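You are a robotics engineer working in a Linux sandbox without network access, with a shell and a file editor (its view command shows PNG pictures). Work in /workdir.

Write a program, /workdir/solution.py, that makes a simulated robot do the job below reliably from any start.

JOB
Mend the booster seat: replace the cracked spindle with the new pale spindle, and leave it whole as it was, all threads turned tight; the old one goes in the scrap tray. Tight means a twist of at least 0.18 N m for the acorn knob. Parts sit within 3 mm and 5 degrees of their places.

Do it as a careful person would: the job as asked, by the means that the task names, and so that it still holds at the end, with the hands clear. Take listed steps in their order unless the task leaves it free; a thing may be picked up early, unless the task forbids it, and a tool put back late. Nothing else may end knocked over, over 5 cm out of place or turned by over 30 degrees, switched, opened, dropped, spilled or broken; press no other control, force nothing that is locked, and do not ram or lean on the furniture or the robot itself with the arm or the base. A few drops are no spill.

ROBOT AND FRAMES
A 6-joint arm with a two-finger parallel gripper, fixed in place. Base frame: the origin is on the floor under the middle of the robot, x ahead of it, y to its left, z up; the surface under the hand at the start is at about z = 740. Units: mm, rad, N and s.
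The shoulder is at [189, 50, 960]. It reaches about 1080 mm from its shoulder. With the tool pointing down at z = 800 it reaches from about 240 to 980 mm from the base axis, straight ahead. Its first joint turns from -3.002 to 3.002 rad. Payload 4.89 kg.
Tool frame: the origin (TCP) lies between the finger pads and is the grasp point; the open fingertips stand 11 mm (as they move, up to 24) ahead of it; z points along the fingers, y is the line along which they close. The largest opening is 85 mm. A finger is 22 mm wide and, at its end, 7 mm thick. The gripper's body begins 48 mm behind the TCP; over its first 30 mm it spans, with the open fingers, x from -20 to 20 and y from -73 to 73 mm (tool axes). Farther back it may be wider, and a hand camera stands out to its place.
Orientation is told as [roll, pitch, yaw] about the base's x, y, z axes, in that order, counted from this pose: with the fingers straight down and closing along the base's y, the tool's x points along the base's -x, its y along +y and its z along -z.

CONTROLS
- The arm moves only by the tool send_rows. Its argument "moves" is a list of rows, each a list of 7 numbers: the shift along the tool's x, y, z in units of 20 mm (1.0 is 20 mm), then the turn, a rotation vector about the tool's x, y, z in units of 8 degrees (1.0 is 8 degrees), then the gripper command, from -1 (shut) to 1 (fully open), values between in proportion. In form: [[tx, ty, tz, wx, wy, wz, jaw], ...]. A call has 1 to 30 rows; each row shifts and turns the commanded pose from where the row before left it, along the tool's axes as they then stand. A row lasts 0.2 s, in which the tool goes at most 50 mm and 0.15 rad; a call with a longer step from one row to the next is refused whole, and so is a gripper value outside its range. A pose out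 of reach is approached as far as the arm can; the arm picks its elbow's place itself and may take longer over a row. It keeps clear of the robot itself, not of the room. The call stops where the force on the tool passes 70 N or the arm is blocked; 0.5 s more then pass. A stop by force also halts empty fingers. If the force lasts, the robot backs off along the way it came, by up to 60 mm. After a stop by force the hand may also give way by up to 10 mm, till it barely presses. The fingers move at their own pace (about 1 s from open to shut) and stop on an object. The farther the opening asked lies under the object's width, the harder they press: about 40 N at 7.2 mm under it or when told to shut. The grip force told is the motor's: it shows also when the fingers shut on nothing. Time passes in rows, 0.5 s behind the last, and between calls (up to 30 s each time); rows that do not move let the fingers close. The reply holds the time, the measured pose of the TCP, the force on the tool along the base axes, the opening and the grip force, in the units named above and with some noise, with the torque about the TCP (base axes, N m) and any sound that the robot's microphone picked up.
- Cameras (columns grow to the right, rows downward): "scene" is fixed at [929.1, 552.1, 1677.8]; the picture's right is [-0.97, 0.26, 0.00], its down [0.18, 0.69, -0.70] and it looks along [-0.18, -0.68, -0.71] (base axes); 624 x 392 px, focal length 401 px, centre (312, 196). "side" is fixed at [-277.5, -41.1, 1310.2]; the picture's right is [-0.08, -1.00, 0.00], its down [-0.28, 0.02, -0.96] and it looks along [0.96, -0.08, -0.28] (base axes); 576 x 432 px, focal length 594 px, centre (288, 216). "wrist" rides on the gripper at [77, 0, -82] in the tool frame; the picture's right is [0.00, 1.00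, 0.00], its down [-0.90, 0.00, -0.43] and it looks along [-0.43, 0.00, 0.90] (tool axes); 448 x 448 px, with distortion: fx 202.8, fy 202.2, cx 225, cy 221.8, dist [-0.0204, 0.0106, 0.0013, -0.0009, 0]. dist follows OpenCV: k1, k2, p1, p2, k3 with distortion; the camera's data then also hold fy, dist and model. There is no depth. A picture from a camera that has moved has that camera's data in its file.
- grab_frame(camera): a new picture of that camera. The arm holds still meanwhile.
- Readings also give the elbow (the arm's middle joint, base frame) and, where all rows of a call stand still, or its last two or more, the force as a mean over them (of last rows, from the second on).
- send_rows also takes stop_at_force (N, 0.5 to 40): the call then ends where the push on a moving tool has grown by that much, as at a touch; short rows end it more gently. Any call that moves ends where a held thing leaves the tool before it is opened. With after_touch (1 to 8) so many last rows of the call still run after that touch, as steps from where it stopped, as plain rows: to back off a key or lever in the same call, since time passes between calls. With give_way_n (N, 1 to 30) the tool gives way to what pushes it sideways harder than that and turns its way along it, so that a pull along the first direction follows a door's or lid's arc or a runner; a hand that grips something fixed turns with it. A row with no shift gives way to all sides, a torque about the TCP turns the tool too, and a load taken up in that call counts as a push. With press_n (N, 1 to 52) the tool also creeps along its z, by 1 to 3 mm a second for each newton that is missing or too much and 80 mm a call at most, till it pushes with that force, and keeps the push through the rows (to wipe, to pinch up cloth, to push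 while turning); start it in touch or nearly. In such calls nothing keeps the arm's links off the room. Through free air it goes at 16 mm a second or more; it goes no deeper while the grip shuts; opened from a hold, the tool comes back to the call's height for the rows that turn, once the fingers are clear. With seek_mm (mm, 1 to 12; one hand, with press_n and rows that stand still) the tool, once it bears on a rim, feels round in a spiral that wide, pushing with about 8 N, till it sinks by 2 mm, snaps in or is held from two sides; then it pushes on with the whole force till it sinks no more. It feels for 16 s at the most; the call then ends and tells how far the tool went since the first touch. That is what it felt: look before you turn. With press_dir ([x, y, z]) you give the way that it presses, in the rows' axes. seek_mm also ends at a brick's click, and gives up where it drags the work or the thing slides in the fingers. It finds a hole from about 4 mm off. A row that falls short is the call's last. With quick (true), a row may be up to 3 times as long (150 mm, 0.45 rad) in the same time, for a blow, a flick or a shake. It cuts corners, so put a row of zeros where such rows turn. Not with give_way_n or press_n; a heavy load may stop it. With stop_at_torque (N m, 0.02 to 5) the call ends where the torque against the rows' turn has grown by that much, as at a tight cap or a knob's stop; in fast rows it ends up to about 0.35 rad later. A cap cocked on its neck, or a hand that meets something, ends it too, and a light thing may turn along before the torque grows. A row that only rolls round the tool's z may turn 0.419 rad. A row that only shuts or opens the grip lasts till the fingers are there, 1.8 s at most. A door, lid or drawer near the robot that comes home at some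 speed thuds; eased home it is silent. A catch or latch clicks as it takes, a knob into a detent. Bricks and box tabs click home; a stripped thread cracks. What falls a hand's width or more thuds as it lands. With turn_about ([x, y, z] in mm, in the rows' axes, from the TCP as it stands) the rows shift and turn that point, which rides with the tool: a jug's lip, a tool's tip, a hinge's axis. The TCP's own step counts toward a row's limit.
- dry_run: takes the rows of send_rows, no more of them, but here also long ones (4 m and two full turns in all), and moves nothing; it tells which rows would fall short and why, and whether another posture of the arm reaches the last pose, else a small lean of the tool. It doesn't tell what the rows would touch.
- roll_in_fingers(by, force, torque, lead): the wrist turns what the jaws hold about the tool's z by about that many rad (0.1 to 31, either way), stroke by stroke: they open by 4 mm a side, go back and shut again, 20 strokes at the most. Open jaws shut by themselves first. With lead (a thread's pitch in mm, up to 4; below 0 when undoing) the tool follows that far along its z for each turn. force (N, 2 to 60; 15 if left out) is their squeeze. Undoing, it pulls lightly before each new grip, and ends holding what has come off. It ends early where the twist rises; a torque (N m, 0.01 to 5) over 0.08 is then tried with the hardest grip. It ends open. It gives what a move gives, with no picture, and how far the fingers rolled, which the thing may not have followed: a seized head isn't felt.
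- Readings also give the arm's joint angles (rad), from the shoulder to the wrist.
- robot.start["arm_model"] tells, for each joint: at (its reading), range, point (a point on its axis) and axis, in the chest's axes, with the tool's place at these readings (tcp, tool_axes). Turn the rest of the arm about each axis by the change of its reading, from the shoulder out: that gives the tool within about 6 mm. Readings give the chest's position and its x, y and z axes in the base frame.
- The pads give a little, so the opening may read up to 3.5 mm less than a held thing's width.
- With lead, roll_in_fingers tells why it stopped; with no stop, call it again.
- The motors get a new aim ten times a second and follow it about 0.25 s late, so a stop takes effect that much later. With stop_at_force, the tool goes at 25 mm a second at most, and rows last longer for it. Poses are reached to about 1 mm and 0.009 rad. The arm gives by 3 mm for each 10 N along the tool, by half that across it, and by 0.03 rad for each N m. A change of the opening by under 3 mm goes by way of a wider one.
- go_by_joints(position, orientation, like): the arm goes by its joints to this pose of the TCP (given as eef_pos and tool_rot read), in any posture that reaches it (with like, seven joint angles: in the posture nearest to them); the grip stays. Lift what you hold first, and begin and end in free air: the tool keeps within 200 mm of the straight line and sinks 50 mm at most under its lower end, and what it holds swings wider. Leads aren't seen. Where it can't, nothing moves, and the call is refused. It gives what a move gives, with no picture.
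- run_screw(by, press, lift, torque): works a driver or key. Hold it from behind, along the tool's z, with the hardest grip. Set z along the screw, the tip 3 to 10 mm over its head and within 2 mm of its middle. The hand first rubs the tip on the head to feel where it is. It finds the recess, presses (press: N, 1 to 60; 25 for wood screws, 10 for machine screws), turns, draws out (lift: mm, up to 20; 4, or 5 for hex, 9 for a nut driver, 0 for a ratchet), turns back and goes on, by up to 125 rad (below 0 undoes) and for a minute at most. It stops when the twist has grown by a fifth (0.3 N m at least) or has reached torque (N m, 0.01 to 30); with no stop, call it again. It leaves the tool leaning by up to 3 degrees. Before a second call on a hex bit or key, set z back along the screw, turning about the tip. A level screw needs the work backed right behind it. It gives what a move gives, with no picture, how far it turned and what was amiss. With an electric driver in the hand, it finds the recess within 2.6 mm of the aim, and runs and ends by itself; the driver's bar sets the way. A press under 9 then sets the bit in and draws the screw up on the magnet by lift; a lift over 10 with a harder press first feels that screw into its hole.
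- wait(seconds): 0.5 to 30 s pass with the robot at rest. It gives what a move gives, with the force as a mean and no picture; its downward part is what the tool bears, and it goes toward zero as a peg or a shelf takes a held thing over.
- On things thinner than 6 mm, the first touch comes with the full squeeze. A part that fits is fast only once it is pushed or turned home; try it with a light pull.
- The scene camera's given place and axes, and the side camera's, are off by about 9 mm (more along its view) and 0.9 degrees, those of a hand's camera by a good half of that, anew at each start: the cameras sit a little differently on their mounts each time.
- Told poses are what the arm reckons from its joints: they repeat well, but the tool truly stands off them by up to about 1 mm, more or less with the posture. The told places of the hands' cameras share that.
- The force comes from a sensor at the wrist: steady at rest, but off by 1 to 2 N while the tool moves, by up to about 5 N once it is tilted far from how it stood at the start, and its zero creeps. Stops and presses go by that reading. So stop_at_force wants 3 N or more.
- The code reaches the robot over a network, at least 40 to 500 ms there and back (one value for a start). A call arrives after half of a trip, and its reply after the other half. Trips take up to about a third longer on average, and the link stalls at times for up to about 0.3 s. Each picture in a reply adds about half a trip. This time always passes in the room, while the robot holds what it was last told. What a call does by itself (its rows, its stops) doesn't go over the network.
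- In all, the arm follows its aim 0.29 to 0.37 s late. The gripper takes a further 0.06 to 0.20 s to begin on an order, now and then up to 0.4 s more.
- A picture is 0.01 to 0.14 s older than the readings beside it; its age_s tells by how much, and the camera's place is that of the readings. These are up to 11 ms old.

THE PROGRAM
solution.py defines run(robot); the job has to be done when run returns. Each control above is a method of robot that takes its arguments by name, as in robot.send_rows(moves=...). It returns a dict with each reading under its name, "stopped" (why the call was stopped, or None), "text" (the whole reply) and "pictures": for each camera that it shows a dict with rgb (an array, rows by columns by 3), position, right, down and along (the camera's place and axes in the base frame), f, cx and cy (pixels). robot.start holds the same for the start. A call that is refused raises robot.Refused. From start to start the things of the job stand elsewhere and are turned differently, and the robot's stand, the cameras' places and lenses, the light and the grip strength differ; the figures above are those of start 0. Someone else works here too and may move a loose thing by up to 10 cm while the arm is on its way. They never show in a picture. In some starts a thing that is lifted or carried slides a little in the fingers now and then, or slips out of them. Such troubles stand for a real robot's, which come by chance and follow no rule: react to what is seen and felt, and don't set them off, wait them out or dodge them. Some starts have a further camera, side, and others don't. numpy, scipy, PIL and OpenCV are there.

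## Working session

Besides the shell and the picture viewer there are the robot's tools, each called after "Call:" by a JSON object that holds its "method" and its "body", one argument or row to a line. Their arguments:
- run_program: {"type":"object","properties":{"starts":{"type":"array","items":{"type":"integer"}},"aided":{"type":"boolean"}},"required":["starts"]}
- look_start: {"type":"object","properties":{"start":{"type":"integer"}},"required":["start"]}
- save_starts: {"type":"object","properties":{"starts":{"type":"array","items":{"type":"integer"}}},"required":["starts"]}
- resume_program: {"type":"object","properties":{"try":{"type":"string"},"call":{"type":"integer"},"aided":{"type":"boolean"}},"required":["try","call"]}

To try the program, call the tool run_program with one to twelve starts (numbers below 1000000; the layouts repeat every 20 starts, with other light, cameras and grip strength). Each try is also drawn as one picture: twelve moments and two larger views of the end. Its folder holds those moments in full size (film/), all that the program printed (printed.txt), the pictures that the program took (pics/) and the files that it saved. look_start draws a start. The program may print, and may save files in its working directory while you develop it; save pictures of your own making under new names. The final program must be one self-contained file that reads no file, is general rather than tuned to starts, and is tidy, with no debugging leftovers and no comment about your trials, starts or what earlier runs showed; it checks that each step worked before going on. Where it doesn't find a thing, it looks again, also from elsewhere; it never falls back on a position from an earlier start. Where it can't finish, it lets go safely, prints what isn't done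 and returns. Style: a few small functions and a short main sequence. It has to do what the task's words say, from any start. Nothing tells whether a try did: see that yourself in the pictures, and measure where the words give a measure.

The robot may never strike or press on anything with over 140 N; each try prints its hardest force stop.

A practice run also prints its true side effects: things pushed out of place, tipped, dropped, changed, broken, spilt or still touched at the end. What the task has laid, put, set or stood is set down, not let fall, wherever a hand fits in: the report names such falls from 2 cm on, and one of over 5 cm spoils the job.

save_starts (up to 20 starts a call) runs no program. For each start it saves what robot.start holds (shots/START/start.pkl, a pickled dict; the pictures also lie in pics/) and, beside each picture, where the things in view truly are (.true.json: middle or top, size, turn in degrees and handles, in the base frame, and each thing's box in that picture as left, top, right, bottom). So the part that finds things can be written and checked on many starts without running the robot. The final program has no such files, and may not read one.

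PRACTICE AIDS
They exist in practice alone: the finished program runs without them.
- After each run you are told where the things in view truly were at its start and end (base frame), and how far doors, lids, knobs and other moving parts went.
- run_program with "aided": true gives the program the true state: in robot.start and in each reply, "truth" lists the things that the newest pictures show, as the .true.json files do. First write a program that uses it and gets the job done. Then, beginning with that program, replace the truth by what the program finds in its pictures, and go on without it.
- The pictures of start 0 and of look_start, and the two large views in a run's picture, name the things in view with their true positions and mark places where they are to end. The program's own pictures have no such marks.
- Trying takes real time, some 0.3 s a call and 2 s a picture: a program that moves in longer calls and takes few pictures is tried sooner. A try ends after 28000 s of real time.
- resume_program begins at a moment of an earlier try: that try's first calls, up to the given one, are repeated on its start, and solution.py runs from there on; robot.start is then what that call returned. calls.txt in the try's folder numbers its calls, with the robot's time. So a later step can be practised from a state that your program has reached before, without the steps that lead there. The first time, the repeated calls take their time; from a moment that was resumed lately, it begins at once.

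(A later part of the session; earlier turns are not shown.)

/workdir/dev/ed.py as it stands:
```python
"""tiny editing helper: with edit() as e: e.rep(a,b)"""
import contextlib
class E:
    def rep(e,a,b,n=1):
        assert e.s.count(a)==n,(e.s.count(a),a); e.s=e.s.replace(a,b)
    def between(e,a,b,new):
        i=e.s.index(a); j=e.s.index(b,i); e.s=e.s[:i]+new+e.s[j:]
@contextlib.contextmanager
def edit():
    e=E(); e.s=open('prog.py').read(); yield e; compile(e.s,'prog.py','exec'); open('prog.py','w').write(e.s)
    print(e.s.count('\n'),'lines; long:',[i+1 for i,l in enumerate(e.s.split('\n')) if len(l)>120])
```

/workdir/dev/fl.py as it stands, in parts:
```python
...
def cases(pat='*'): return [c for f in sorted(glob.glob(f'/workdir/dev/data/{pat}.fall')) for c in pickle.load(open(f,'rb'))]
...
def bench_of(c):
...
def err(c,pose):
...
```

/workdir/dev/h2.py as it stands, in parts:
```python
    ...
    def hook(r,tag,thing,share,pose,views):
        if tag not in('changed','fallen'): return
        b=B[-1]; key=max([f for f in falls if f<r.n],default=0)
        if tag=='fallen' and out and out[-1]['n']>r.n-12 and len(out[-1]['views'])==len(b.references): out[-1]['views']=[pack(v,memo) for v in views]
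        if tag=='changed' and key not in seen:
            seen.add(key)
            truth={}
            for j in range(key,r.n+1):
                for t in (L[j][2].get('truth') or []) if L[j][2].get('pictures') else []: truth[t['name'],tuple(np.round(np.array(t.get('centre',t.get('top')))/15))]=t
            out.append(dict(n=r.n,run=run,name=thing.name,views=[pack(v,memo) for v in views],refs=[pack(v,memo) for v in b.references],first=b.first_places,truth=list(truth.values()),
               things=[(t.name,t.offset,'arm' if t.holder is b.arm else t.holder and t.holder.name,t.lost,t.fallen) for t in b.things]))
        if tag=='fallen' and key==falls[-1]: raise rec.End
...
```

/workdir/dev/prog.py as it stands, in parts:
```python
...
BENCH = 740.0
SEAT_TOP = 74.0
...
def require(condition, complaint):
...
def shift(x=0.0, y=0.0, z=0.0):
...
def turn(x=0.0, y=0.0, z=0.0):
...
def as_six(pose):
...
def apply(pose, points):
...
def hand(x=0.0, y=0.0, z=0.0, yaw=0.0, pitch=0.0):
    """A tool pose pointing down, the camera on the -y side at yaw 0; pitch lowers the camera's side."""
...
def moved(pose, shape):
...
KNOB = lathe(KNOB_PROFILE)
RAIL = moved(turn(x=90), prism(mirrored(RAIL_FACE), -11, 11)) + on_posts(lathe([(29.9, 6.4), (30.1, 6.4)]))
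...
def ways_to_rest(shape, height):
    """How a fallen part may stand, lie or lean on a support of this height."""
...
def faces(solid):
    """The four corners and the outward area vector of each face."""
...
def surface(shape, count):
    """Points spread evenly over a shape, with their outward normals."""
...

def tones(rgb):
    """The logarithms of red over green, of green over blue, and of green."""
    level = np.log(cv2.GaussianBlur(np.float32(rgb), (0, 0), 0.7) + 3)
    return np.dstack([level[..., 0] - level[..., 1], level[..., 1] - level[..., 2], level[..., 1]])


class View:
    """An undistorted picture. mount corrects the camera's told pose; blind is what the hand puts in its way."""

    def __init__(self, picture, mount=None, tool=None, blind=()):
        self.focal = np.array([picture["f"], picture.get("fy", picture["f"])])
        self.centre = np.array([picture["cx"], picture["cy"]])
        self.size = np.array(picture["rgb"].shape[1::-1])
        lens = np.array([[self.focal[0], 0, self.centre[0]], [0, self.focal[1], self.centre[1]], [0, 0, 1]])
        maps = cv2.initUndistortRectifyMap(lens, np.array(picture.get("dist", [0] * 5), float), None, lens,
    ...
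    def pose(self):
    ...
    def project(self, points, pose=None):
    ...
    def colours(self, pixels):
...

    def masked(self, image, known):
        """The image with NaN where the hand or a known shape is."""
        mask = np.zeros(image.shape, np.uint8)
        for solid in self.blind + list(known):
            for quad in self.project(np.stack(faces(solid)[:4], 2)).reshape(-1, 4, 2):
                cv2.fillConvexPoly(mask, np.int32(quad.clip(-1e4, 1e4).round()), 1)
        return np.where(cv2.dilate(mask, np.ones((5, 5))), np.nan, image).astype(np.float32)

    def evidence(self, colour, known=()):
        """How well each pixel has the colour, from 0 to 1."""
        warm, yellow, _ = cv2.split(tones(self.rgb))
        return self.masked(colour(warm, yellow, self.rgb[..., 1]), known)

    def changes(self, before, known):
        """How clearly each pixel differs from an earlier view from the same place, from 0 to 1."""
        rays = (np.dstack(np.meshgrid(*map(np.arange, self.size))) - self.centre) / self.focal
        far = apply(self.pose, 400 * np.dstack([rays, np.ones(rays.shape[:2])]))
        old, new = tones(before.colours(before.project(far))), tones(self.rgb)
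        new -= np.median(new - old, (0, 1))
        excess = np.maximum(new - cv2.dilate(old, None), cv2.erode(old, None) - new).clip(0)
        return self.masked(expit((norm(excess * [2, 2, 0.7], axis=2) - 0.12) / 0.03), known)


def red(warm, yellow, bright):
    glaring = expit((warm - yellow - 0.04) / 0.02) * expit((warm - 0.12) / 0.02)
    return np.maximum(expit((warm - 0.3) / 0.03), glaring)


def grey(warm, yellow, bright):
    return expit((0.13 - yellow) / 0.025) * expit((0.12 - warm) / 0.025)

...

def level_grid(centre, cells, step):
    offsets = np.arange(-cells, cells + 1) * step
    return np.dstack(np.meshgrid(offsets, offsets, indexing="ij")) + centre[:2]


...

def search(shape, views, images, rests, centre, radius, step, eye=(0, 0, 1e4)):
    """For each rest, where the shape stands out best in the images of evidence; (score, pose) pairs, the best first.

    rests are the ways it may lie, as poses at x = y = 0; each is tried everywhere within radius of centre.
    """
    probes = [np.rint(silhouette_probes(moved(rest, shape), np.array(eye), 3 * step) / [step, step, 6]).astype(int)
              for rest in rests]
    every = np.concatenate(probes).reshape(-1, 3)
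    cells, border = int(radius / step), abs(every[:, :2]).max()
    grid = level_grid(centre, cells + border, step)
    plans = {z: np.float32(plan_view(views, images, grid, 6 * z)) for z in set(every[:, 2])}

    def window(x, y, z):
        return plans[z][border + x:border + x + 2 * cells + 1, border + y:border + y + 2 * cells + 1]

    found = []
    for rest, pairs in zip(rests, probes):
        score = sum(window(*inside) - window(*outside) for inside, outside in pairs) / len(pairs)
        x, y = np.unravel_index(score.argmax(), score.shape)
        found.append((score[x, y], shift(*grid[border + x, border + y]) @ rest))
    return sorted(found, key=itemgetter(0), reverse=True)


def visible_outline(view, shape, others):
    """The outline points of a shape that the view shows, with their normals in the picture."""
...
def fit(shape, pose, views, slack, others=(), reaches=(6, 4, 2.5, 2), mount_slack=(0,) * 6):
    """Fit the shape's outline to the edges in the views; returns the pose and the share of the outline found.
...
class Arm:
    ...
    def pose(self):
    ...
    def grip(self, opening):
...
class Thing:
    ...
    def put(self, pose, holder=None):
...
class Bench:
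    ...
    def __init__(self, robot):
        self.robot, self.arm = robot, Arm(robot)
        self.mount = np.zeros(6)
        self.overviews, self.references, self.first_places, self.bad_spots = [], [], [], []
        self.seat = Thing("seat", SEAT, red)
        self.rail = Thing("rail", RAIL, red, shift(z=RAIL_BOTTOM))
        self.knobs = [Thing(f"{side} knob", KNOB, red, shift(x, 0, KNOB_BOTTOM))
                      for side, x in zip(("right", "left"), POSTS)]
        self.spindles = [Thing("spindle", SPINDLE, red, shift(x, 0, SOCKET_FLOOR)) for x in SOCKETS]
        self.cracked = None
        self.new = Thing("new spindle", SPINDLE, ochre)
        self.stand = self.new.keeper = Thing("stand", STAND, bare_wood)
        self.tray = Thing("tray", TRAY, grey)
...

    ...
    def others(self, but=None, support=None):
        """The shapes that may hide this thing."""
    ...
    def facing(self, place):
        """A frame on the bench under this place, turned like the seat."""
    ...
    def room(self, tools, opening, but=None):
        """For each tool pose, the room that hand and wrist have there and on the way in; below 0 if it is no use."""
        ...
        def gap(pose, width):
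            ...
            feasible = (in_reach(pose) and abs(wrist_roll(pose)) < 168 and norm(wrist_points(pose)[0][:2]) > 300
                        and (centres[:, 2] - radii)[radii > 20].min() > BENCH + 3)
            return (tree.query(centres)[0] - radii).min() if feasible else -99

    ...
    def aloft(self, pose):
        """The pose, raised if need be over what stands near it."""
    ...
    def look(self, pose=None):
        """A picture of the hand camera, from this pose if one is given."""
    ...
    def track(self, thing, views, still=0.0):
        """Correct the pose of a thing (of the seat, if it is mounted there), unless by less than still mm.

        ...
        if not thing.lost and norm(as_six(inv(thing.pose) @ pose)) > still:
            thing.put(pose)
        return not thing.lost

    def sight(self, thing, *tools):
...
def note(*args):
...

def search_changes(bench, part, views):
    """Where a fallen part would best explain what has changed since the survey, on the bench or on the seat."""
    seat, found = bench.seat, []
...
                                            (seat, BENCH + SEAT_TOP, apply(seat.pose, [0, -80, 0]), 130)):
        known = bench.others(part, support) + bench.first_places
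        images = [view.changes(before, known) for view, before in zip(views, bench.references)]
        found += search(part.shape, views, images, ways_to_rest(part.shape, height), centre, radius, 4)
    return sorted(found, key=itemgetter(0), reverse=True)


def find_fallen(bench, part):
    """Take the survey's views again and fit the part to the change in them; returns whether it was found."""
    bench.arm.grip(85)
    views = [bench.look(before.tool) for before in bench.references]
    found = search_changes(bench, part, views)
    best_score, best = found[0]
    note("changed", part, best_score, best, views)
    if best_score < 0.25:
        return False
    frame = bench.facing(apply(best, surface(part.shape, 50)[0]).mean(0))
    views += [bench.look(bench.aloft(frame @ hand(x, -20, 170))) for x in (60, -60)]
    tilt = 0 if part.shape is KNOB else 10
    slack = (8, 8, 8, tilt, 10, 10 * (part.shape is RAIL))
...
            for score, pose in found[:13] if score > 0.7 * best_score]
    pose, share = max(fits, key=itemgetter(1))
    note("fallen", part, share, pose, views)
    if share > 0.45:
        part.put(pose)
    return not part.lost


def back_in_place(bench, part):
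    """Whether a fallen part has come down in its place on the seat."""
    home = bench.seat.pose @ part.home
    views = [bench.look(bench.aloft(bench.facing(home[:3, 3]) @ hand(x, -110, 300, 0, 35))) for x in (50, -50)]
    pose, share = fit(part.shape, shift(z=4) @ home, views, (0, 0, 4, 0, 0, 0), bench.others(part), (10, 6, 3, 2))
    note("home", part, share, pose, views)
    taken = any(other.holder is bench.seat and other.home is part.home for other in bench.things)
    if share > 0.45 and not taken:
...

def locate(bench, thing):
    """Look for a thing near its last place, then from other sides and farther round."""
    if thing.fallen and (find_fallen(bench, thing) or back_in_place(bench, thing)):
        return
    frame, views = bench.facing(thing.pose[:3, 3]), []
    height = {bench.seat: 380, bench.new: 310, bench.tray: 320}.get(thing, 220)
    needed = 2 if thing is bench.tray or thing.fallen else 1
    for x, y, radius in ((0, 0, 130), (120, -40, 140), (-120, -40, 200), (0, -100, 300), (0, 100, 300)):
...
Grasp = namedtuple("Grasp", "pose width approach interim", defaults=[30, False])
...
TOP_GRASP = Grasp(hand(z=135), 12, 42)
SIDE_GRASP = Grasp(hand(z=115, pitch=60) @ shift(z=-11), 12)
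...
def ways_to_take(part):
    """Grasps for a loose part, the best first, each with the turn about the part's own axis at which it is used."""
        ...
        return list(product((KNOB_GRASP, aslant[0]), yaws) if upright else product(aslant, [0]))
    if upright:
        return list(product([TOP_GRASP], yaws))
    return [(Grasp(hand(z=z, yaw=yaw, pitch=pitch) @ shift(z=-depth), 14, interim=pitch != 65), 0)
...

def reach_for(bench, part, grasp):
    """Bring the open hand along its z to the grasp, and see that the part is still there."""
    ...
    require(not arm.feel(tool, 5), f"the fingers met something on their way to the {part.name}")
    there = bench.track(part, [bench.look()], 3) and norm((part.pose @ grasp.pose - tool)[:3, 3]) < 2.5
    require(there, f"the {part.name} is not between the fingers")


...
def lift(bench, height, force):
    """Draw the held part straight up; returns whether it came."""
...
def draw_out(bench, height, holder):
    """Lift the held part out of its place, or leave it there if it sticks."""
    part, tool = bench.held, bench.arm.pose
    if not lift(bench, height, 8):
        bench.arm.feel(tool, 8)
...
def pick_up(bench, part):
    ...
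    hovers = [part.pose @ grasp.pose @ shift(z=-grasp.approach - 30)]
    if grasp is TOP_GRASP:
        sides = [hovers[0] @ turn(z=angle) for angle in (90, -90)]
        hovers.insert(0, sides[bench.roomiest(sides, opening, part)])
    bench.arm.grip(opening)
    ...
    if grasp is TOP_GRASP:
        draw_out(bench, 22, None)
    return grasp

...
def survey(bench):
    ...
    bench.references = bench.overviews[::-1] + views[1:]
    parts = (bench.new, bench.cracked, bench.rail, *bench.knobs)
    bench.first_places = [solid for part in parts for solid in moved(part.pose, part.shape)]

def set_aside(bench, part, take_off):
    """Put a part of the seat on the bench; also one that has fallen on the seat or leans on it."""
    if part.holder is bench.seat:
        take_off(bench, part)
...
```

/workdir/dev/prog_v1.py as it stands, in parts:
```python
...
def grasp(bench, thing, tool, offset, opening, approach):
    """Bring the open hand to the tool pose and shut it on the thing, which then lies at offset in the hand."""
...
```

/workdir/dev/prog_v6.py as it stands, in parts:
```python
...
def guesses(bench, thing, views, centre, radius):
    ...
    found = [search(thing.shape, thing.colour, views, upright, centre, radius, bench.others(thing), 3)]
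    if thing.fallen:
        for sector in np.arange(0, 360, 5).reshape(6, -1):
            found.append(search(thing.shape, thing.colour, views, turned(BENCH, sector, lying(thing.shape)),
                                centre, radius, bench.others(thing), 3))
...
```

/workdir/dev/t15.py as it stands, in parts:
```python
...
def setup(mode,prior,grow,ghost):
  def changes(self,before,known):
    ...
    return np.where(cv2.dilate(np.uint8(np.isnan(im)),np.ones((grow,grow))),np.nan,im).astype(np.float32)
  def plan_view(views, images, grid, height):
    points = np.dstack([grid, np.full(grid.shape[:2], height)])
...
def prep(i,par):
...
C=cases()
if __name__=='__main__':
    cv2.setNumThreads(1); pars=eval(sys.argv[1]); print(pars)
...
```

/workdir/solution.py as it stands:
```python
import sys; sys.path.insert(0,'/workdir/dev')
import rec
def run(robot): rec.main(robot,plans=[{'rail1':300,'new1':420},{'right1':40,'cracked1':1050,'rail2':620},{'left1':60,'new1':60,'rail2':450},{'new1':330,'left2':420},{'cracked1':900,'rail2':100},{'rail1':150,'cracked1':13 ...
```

View /workdir/v/m.png

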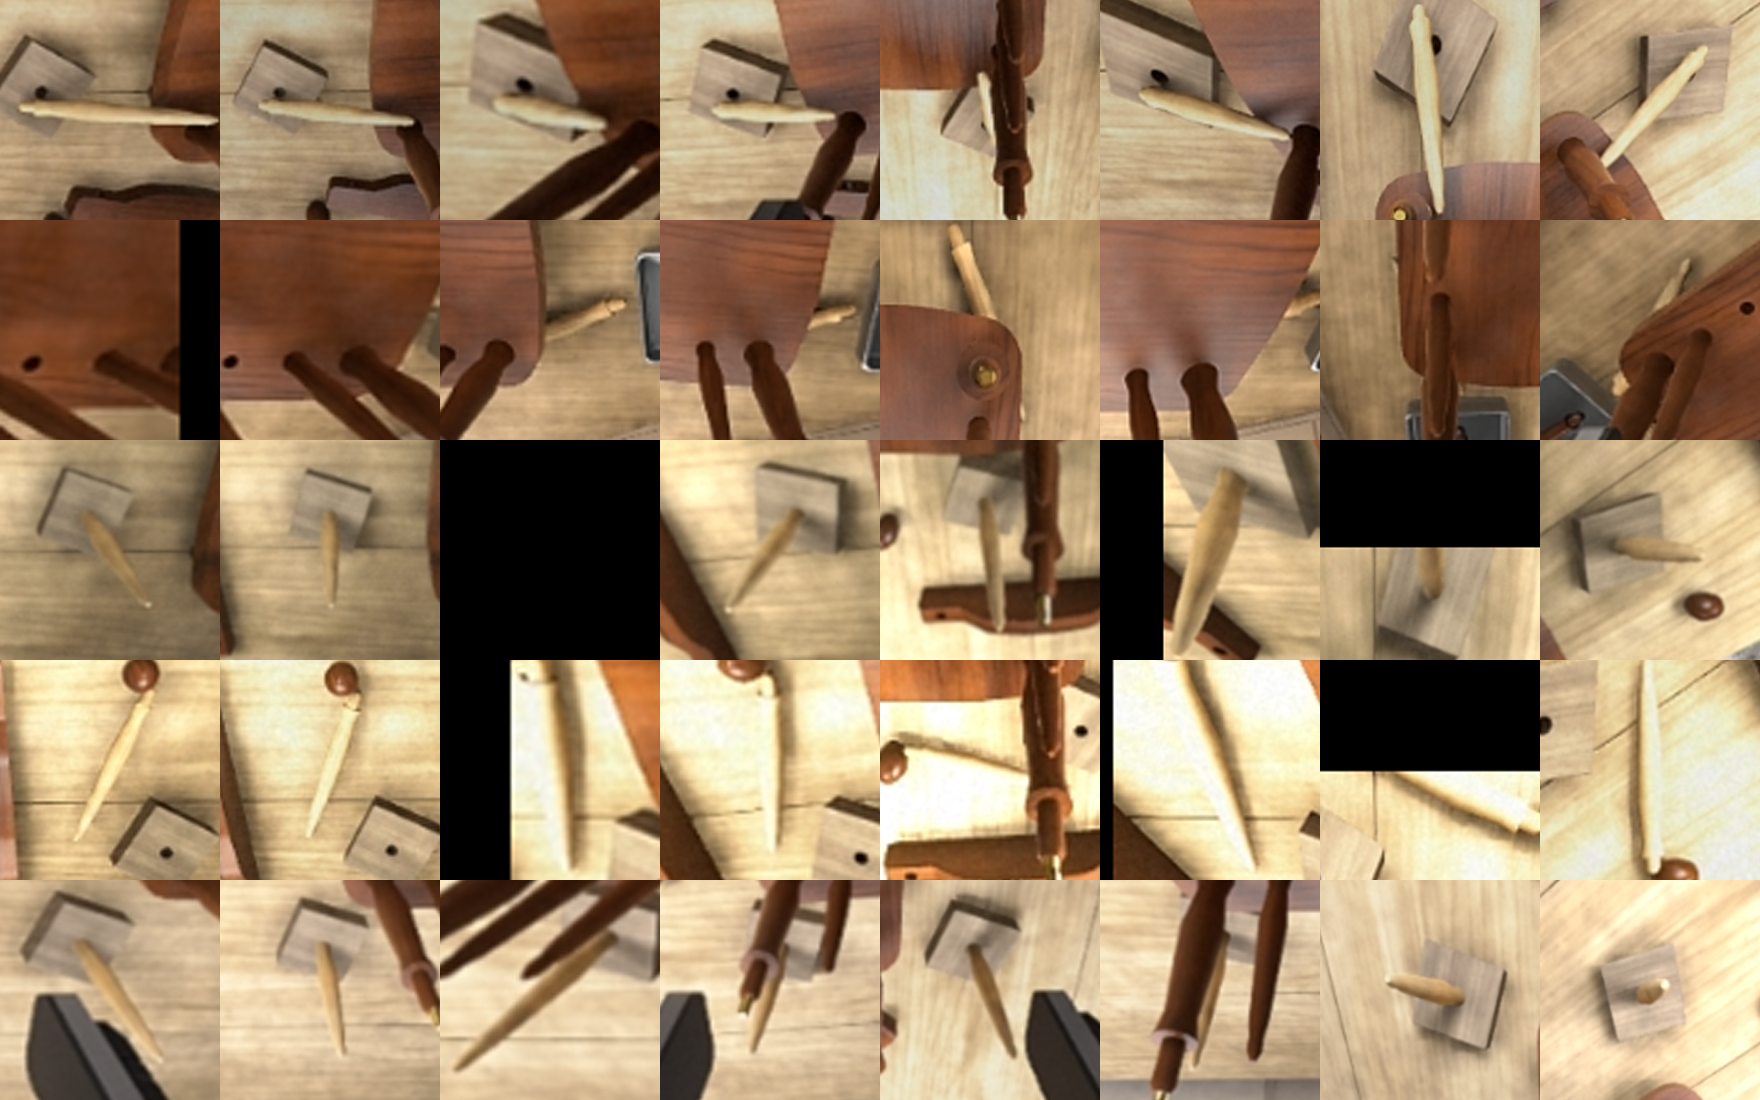

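```bash
cd /workdir/dev; cat > t17.py <<'E'
from t15 import *
def cands(b,p,vs,shadow=15):
    seat,found=b.seat,[]
    parked=[s for t in (b.rail,*b.knobs) if t is not p and t.holder is None for x in(-shadow,shadow) for y in(-shadow,shadow) for s in moved(shift(x,y)@t.pose,t.shape[:1])]
    for support,height,centre,radius in ((p.keeper,BENCH,p.middle,300),(seat,BENCH+SEAT_TOP,apply(seat.pose,[0,-80,0]),130)):
        known=b.others(p,support)+b.first_places+parked
        images=[v.changes(r,known) for v,r in zip(vs,b.references)]
        found+=search(p.shape,vs,images,ways_to_rest(p.shape,height),centre,radius,4)
    return sorted(found,key=itemgetter(0),reverse=True)
def two(a):
    i,par=a; c,b,p,vs=prep(i,par); vs=vs[:8]; t0=time.time(); f=cands(b,p,vs); out=[]
    pts=surface(p.shape,20)[0]; chosen=[]
    for s,q in f:
        if len(chosen)<16 and all(norm(apply(q,pts)-apply(o,pts),axis=1).max()>20 for _,o in chosen): chosen.append((s,q))
    if p is b.new: chosen.append((0,b.stand.pose))
    chosen.append((-1,b.seat.pose@shift(z=3)@p.home))
    tilt=0 if p.shape is KNOB else 10; others=b.others(p,p.keeper)
    for s,q in chosen:
        P,share=fit(p.shape,q,vs,(10,10,10,tilt,10,10*(p.shape is RAIL)),others,(8,5,3,2))
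        n=sum(len(visible_outline(v,moved(P,p.shape),others)[0]) for v in vs)
        out.append((s,share,n,*err(c,P),P,q))
    return out,time.time()-t0
if __name__=='__main__':
    cv2.setNumThreads(1)
    with Pool(2) as P: out=P.map(two,[(i,('reg*col',2,1,0)) for i in range(len(C))],1)
    pickle.dump(out,open('data/two.pk','wb'))
    for c,(o,dt) in zip(C,out):
        o=sorted(enumerate(o),key=lambda e:-e[1][1]); tr=[e for e in o if e[1][3]<6][:1]; fa=[e for e in o if e[1][3]>=6][:3]
        fmt=lambda e:'#%d s%.2f sh%.2f n%d e%.0f'%(e[0],*e[1][:4])
        print('%-7s %d %-5s %2.0fs'%(c['run'][4:],c['n'],c['name'][:5],dt),'TRUE',*map(fmt,tr),' FALSE',' | '.join(map(fmt,fa)))
E
OMP_NUM_THREADS=1 OPENBLAS_NUM_THREADS=1 python3 t17.py
```

```text
start0  198 crack  8s TRUE #0 s0.38 sh0.74 n321 e4  FALSE #5 s0.25 sh0.64 n228 e176 | #4 s0.25 sh0.53 n326 e39 | #12 s0.23 sh0.52 n244 e41
start10 170 rail  12s TRUE #0 s0.62 sh0.90 n843 e2  FALSE #7 s0.37 sh0.64 n817 e6 | #4 s0.38 sh0.47 n910 e13 | #10 s0.34 sh0.47 n902 e31
start10 250 new s  9s TRUE #13 s0.25 sh0.48 n327 e5  FALSE #1 s0.37 sh0.74 n383 e12 | #6 s0.29 sh0.67 n367 e26 | #8 s0.28 sh0.60 n395 e53
start11 151 left   5s TRUE #0 s0.65 sh0.98 n96 e2  FALSE #4 s0.54 sh0.53 n98 e8 | #2 s0.57 sh0.50 n109 e6 | #5 s0.09 sh0.49 n125 e97
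start11 193 rail  11s TRUE #2 s0.41 sh0.98 n715 e2  FALSE #0 s0.45 sh0.57 n656 e17 | #3 s0.37 sh0.55 n696 e43 | #10 s0.30 sh0.54 n729 e37
start11 275 new s  9s TRUE  FALSE #11 s0.22 sh0.51 n335 e358 | #13 s0.21 sh0.48 n330 e357 | #3 s0.28 sh0.44 n323 e372
start13 188 crack  9s TRUE #4 s0.31 sh0.57 n383 e3  FALSE #3 s0.32 sh0.50 n402 e18 | #2 s0.32 sh0.49 n326 e67 | #8 s0.27 sh0.48 n263 e65
start13 305 new s  9s TRUE #4 s0.20 sh0.73 n354 e1  FALSE #15 s0.17 sh0.43 n301 e51 | #11 s0.17 sh0.42 n333 e23 | #12 s0.17 sh0.37 n250 e329
start17 92 right  6s TRUE #14 s-1.00 sh0.87 n207 e1  FALSE #6 s0.07 sh0.61 n62 e434 | #1 s0.08 sh0.61 n83 e343 | #5 s0.07 sh0.59 n35 e161
start2  94 right  6s TRUE  FALSE #11 s0.03 sh0.52 n43 e168 | #15 s0.02 sh0.49 n78 e514 | #14 s0.02 sh0.46 n120 e508
start3  169 rail  10s TRUE #0 s0.55 sh0.82 n640 e2  FALSE #8 s0.29 sh0.52 n648 e13 | #10 s0.29 sh0.45 n671 e22 | #3 s0.33 sh0.44 n656 e11
start4  172 rail  12s TRUE #0 s0.38 sh0.84 n1297 e1  FALSE #9 s0.28 sh0.44 n685 e106 | #3 s0.30 sh0.42 n695 e102 | #6 s0.29 sh0.41 n1125 e14
start4  234 crack  9s TRUE #0 s0.39 sh0.77 n518 e2  FALSE #13 s0.22 sh0.57 n235 e123 | #4 s0.26 sh0.55 n170 e124 | #14 s0.22 sh0.44 n485 e6
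start5  150 left   6s TRUE #1 s0.48 sh0.95 n170 e1  FALSE #0 s0.48 sh0.55 n172 e6 | #2 s0.48 sh0.46 n188 e8 | #9 s0.01 sh0.41 n99 e310
start5  210 rail  10s TRUE #0 s0.43 sh0.92 n447 e1  FALSE #3 s0.27 sh0.44 n433 e20 | #15 s0.22 sh0.43 n455 e33 | #10 s0.25 sh0.43 n490 e52
start5  262 crack  8s TRUE  FALSE #3 s0.40 sh0.68 n194 e17 | #11 s0.30 sh0.68 n195 e51 | #0 s0.41 sh0.67 n198 e51
start6  226 new s 10s TRUE  FALSE #17 s-1.00 sh0.50 n454 e317 | #7 s0.28 sh0.47 n359 e108 | #2 s0.37 sh0.46 n359 e10
start7  154 left   5s TRUE #1 s0.50 sh0.87 n80 e2  FALSE #3 s0.49 sh0.68 n79 e6 | #6 s0.15 sh0.37 n113 e71 | #10 s-1.00 sh0.36 n146 e250
start7  255 new s 10s TRUE #16 s0.00 sh0.79 n345 e3  FALSE #0 s0.30 sh0.44 n263 e275 | #1 s0.30 sh0.39 n255 e263 | #8 s0.20 sh0.39 n261 e268
start7  337 rail  14s TRUE #1 s0.32 sh0.92 n1182 e1  FALSE #10 s0.27 sh0.60 n1136 e23 | #0 s0.32 sh0.58 n1109 e11 | #2 s0.31 sh0.45 n1048 e18
start8  199 crack  9s TRUE #13 s0.24 sh0.84 n153 e1  FALSE #0 s0.38 sh0.76 n136 e16 | #1 s0.35 sh0.61 n141 e19 | #2 s0.29 sh0.58 n248 e379
```

```bash
cd /workdir/dev; python3 - <<'E'
from ed import edit
with edit() as e:
    e.between('def tones(rgb):','class View:','''def tones(rgb, floor):
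    """The logarithms of red over green, of green over blue, and of green; floor tames the noise in the dark."""
    level = np.log(cv2.GaussianBlur(np.float32(rgb), (0, 0), 0.7) + floor)
    return np.dstack([level[..., 0] - level[..., 1], level[..., 1] - level[..., 2], level[..., 1]])


''')
    e.between('    def masked(self, image, known):','def red(warm','''    def evidence(self, colour, known=()):
        """How well each pixel has the colour, from 0 to 1; NaN where the hand or a known shape is."""
        warm, yellow, _ = cv2.split(tones(self.rgb, 3))
        mask = np.zeros(warm.shape, np.uint8)
        for solid in self.blind + list(known):
            for quad in self.project(np.stack(faces(solid)[:4], 2)).reshape(-1, 4, 2):
                cv2.fillConvexPoly(mask, np.int32(quad.clip(-1e4, 1e4).round()), 1)
        return np.where(cv2.dilate(mask, np.ones((5, 5))), np.nan, colour(warm, yellow, self.rgb[..., 1]))

    def changes(self, before):
        """How clearly each pixel differs from an earlier view from the same place, from 0 to 1."""
        rays = (np.dstack(np.meshgrid(*map(np.arange, self.size))) - self.centre) / self.focal
        far = apply(self.pose, 400 * np.dstack([rays, np.ones(rays.shape[:2])]))
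        old, new = tones(before.colours(before.project(far)), 20), tones(self.rgb, 20)
        new -= np.median(new - old, (0, 1))
        excess = np.maximum(new - cv2.dilate(old, None), cv2.erode(old, None) - new).clip(0)
        return expit((norm(excess * [2, 2, 0.7], axis=2) - 0.11) / 0.03)


# Colours are told apart by their first two tones and by the green level.

''')
    e.between('def plan_view(','def level_grid','''def plan_view(views, images, grid, height, doubt=0):
    """The mean evidence at the points of a level grid; doubt counts as so many more views that show nothing."""
    points = np.dstack([grid, np.full(grid.shape[:2], height)])
    seen = np.array([cv2.remap(np.float32(image), np.float32(view.project(points)), None, cv2.INTER_LINEAR,
                               borderValue=np.nan) for view, image in zip(views, images)])
    count = np.isfinite(seen).sum(0) + doubt
    return np.where(count > 0, np.nansum(seen, 0) / np.maximum(count, 1), 0.3)


''')
    e.rep('radius, step, eye=(0, 0, 1e4)):','radius, step, eye=(0, 0, 1e4), doubt=0):')
    e.rep('plan_view(views, images, grid, 6 * z))','plan_view(views, images, grid, 6 * z, doubt))')
    e.rep('self.overviews, self.references, self.first_places, self.bad_spots = [], [], [], []','self.overviews, self.references, self.bad_spots = [], [], []')
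    e.between('    parts = (bench.new, bench.cracked, bench.rail, *bench.knobs)','\n\ndef set_aside','')
    e.between('def search_changes','def locate','''def search_changes(bench, part, views):
    """Distinct poses, on the bench or on the seat, in which a fallen part would explain what has changed."""
    seat, pale, found, poses = bench.seat, part is bench.new, [], []
    shadows = [solid for parked in (bench.rail, *bench.knobs) if pale and parked.holder is None
               for x, y in product((-15, 15), (-15, 15)) for solid in moved(shift(x, y) @ parked.pose, parked.shape)]
    changes = [view.changes(before) for view, before in zip(views, bench.references)]
    for support, height, centre, radius in ((part.keeper, BENCH, part.middle, 300),
                                            (seat, BENCH + SEAT_TOP, apply(seat.pose, [0, -80, 0]), 130)):
        reds = np.array([view.evidence(red, bench.others(part, support) + shadows) for view in views])
        images = changes * (1 - reds if pale else reds)
        found += search(part.shape, views, images, ways_to_rest(part.shape, height), centre, radius, 4, doubt=2)
    points = surface(part.shape, 20)[0]
    for score, pose in sorted(found, key=itemgetter(0), reverse=True):
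        if score > 0.18 and all(norm(apply(pose - other, points), axis=1).max() > 20 for other in poses):
            poses.append(pose)
    return poses[:16]


def best_fits(bench, part, poses, views):
    """Fit the part freely from each of these poses; (pose, share) pairs, the best first."""
    slack = (10, 10, 10, 10 * (part.shape is not KNOB), 10, 10 * (part.shape is RAIL))
    fits = [fit(part.shape, pose, views, slack, bench.others(part, part.keeper), (8, 5, 3, 2)) for pose in poses]
    return sorted(fits, key=itemgetter(1), reverse=True)


def find_fallen(bench, part):
    """Take the survey's views again and fit the part to what is new in them; returns whether it was found.

    It may also have come down where it was then, on the seat or in its stand.
    """
    bench.arm.grip(85)
    views = [bench.look(before.tool) for before in bench.references]
    home = bench.seat.pose @ part.home
    places = [shift(z=4) @ home] + [bench.stand.pose] * (part is bench.new)
    fits = best_fits(bench, part, search_changes(bench, part, views) + places, views)
    note("changed", part, fits[0][1], fits[0][0], views)
    frame = bench.facing(apply(fits[0][0], surface(part.shape, 50)[0]).mean(0))
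    views += [bench.look(bench.aloft(frame @ hand(x, -20, 170))) for x in (60, -60)]
    slid = [pose @ shift(z=z) for pose, _ in fits[:3] for z in (0, -12, 12, -24, 24, -36, 36)]
    pose, share = best_fits(bench, part, slid, views)[0]
    note("fallen", part, share, pose, views)
    if share > 0.5:
        at_home = norm((pose - home)[:2, 3]) < 6 and pose[2, 2] > 0.98 and pose[2, 3] > home[2, 3] - 6
        part.put(pose, bench.seat if at_home else None)
    return not part.lost


''')
    e.rep('if thing.fallen and (find_fallen(bench, thing) or back_in_place(bench, thing)):\n        return\n','''if thing.fallen:
        return require(find_fallen(bench, thing), f"the fallen {thing.name} was not found")
''')
    e.rep('2 if thing is bench.tray or thing.fallen else 1','2 if thing is bench.tray else 1')
    e.rep('''    thing.put(pose)
    thing.fallen = False
''','''    thing.put(pose)
''')
    e.rep('(centres[:, 2] - radii)[radii > 20].min() > BENCH + 3)','(centres[:, 2] - radii + 6 * (radii < 20)).min() > BENCH + 3)')
    e.between('    if upright:\n        return list(product([TOP_GRASP]','def reach_for','''    shallow = [Grasp(hand(z=z, yaw=yaw, pitch=pitch) @ shift(z=-depth), 14, interim=pitch != 65)
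               for z, yaw, pitch, depth in ((90, 0, 65, 23.5), (70, 0, 93, 18), (70, 180, -93, 18),
                                            (35, 0, 93, 18), (105, 180, -93, 19))]
    deep = [SIDE_GRASP] if part.colour is red else [TOP_GRASP, SIDE_GRASP]
    return [*product(deep, yaws), *product(shallow, [0])]


''')
    e.rep('''    there = bench.track(part, [bench.look()], 3) and norm((part.pose @ grasp.pose - tool)[:3, 3]) < 2.5
    require(there, f"the {part.name} is not between the fingers")
''','''    found = bench.track(part, [bench.look()], 3)
    miss = as_six(inv(tool) @ part.pose @ grasp.pose)[:3] / ([4, 1, 2] if part.fallen else 1)
    require(found and norm(miss) < 2.5, f"the {part.name} is not between the fingers")
''')
    e.rep('    if not lift(bench, height, 8):','    if not lift(bench, height, 8 if holder else 12):')
    e.rep('''    if grasp is TOP_GRASP:
        draw_out(bench, 22, None)
''','''    draw_out(bench, 22, None)
''')
E
sed -i 's/; b.first_places=c\[.first.\]//' fl.py; sed -i 's/first=b.first_places,//' h2.py
cat > t18.py <<'E'
from fl import *
import warnings; warnings.simplefilter('ignore')
from multiprocessing import Pool
C=cases(sys.argv[1] if len(sys.argv)>1 else '*')
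def one(i):
    c=C[i]; b,p,vs=bench_of(c); n=len(b.references); t0=time.time(); it=iter(vs[:n]+(vs[n:] or vs[:2])); N={}
    b.arm.grip=lambda w:0; b.look=lambda pose=None:next(it); b.aloft=lambda p:p
    prog.note=lambda tag,th,share,pose,views,*a:N.__setitem__(tag,(share,pose) if views else a[0])
    ok=find_fallen(b,p); s='%-7s %d %-5s %2.0fs'%(c['run'][4:],c['n'],c['name'][:5],time.time()-t0)
    s+=''.join('  %s %.2f e%.0f tilt %d/%.0f'%(k,N[k][0],*err(c,N[k][1])) for k in('changed','fallen'))+(' HOME' if p.holder else '' if ok else ' LOST')
    if ok and not p.holder:
        ways=ways_to_take(p); tools,op=zip(*[(p.pose@turn(z=yaw)@g.pose,g.width+20) for g,yaw in ways]); r=np.minimum(b.room(tools,op,p),20); s+='  room %.0f at %d/%d'%(r.max(),r.argmax(),len(r))
    return s,p.pose
if __name__=='__main__':
    cv2.setNumThreads(1)
    with Pool(2) as P: out=P.map(one,range(len(C)),1)
    print('\n'.join(o[0] for o in out)); pickle.dump(out,open('data/t18.pk','wb'))
E
OMP_NUM_THREADS=1 OPENBLAS_NUM_THREADS=1 python3 t18.py
```

```text
1345 lines; long: []
start0  198 crack 15s  changed 0.74 e4 tilt 53/54  fallen 0.78 e1 tilt 53/53  room 20 at 8/13
start10 170 rail  21s  changed 0.90 e2 tilt 90/92  fallen 0.90 e2 tilt 90/92  room -4 at 5/6
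start10 250 new s 17s  changed 0.73 e13 tilt 63/63  fallen 0.80 e3 tilt 63/62  room 20 at 17/21
start11 151 left  10s  changed 0.98 e2 tilt 0/1  fallen 1.00 e2 tilt 0/0  room 20 at 2/16
start11 193 rail  24s  changed 0.98 e2 tilt 0/1  fallen 0.97 e2 tilt 0/0  room 20 at 0/6
start11 275 new s 19s  changed 0.50 e362 tilt 93/115  fallen 0.47 e365 tilt 93/119 LOST
start13 188 crack 16s  changed 0.57 e3 tilt 93/85  fallen 0.71 e1 tilt 93/93  room 7 at 8/13
start13 305 new s 15s  changed 0.73 e1 tilt 11/10  fallen 0.68 e1 tilt 11/11  room 20 at 0/21
start17 92 right  4s  changed 0.87 e1 tilt 0/1  fallen 0.85 e1 tilt 0/1 HOME
start2  94 right  4s  changed 0.39 e215 tilt 0/13  fallen 0.57 e213 tilt 0/13  room 4 at 3/16
start3  169 rail  22s  changed 0.82 e2 tilt 90/91  fallen 0.87 e1 tilt 90/92  room 20 at 2/6
start4  172 rail  26s  changed 0.84 e1 tilt 90/91  fallen 0.85 e1 tilt 90/92  room 20 at 4/6
start4  234 crack 16s  changed 0.77 e2 tilt 0/0  fallen 0.79 e3 tilt 0/0  room 20 at 4/13
start5  150 left  10s  changed 0.95 e1 tilt 0/0  fallen 0.97 e1 tilt 0/0  room 12 at 14/16
start5  210 rail  20s  changed 0.92 e1 tilt 90/90  fallen 0.94 e1 tilt 90/90  room 20 at 0/6
start5  262 crack 15s  changed 0.68 e17 tilt 80/74  fallen 0.83 e1 tilt 80/81  room -49 at 11/13
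start6  226 new s 18s  changed 0.48 e317 tilt 93/5  fallen 0.52 e9 tilt 93/92  room 1 at 16/21
start7  154 left  10s  changed 0.87 e2 tilt 90/90  fallen 0.92 e2 tilt 90/90  room -12 at 0/4
start7  255 new s 15s  changed 0.79 e3 tilt 0/0  fallen 0.80 e2 tilt 0/0  room 20 at 1/21
start7  337 rail  22s  changed 0.91 e1 tilt 28/28  fallen 0.93 e1 tilt 28/28  room 20 at 2/6
start8  199 crack 13s  changed 0.84 e1 tilt 93/92  fallen 0.81 e1 tilt 93/93  room 20 at 8/13
```

```bash
cd /workdir/dev; ls; cat build.py; cat go.sh; cat drops.sh; wc -l prog.py
```

```text
__pycache__
ba.py
build.py
calls.py
claims
data
drops.sh
ed.py
ed7.py
fl.py
geo.py
go.sh
h2.py
harvest.py
lib0.py
mont.py
prog.py
prog_v1.py
prog_v2.py
prog_v3.py
prog_v4.py
prog_v5.py
prog_v6.py
prog_v7.py
rec.py
rect.py
refit.py
shapefit.py
show.py
t1.py
t10.py
t11.py
t12.py
t13.py
t14.py
t15.py
t16.py
t17.py
t18.py
t2.py
t3.py
t4.py
t5.py
t6.py
t7.py
t8.py
t9.py
tools.py
vision.py
# build.py : prog.py without its note() lines -> ../solution.py
import re
s=open('/workdir/dev/prog.py').read()
s=s.replace('def note(*args):\n    pass\n\n\n','')
s=re.sub(r'^ *note\(.*\)\n','',s,flags=re.M)
assert 'note(' not in s
compile(s,'solution.py','exec'); open('/workdir/solution.py','w').write(s); print(s.count('\n'),'lines, longest',max(map(len,s.split('\n'))))
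#!/bin/bash
# go.sh [run upto [stop]] : write the development wrapper
if [ -z "$1" ]; then A=""; else A=",'$1',$2,${3:-None}"; fi
cat > /workdir/solution.py <<E
import sys; sys.path.insert(0,'/workdir/dev')
import rec
def run(robot): rec.main(robot$A)
E
#!/bin/bash
# drops.sh 'python list of plans'
rm -rf /workdir/dev/claims; mkdir /workdir/dev/claims
cat > /workdir/solution.py <<F
import sys; sys.path.insert(0,'/workdir/dev')
import rec
def run(robot): rec.main(robot,plans=$1)
F
1345 prog.py
```

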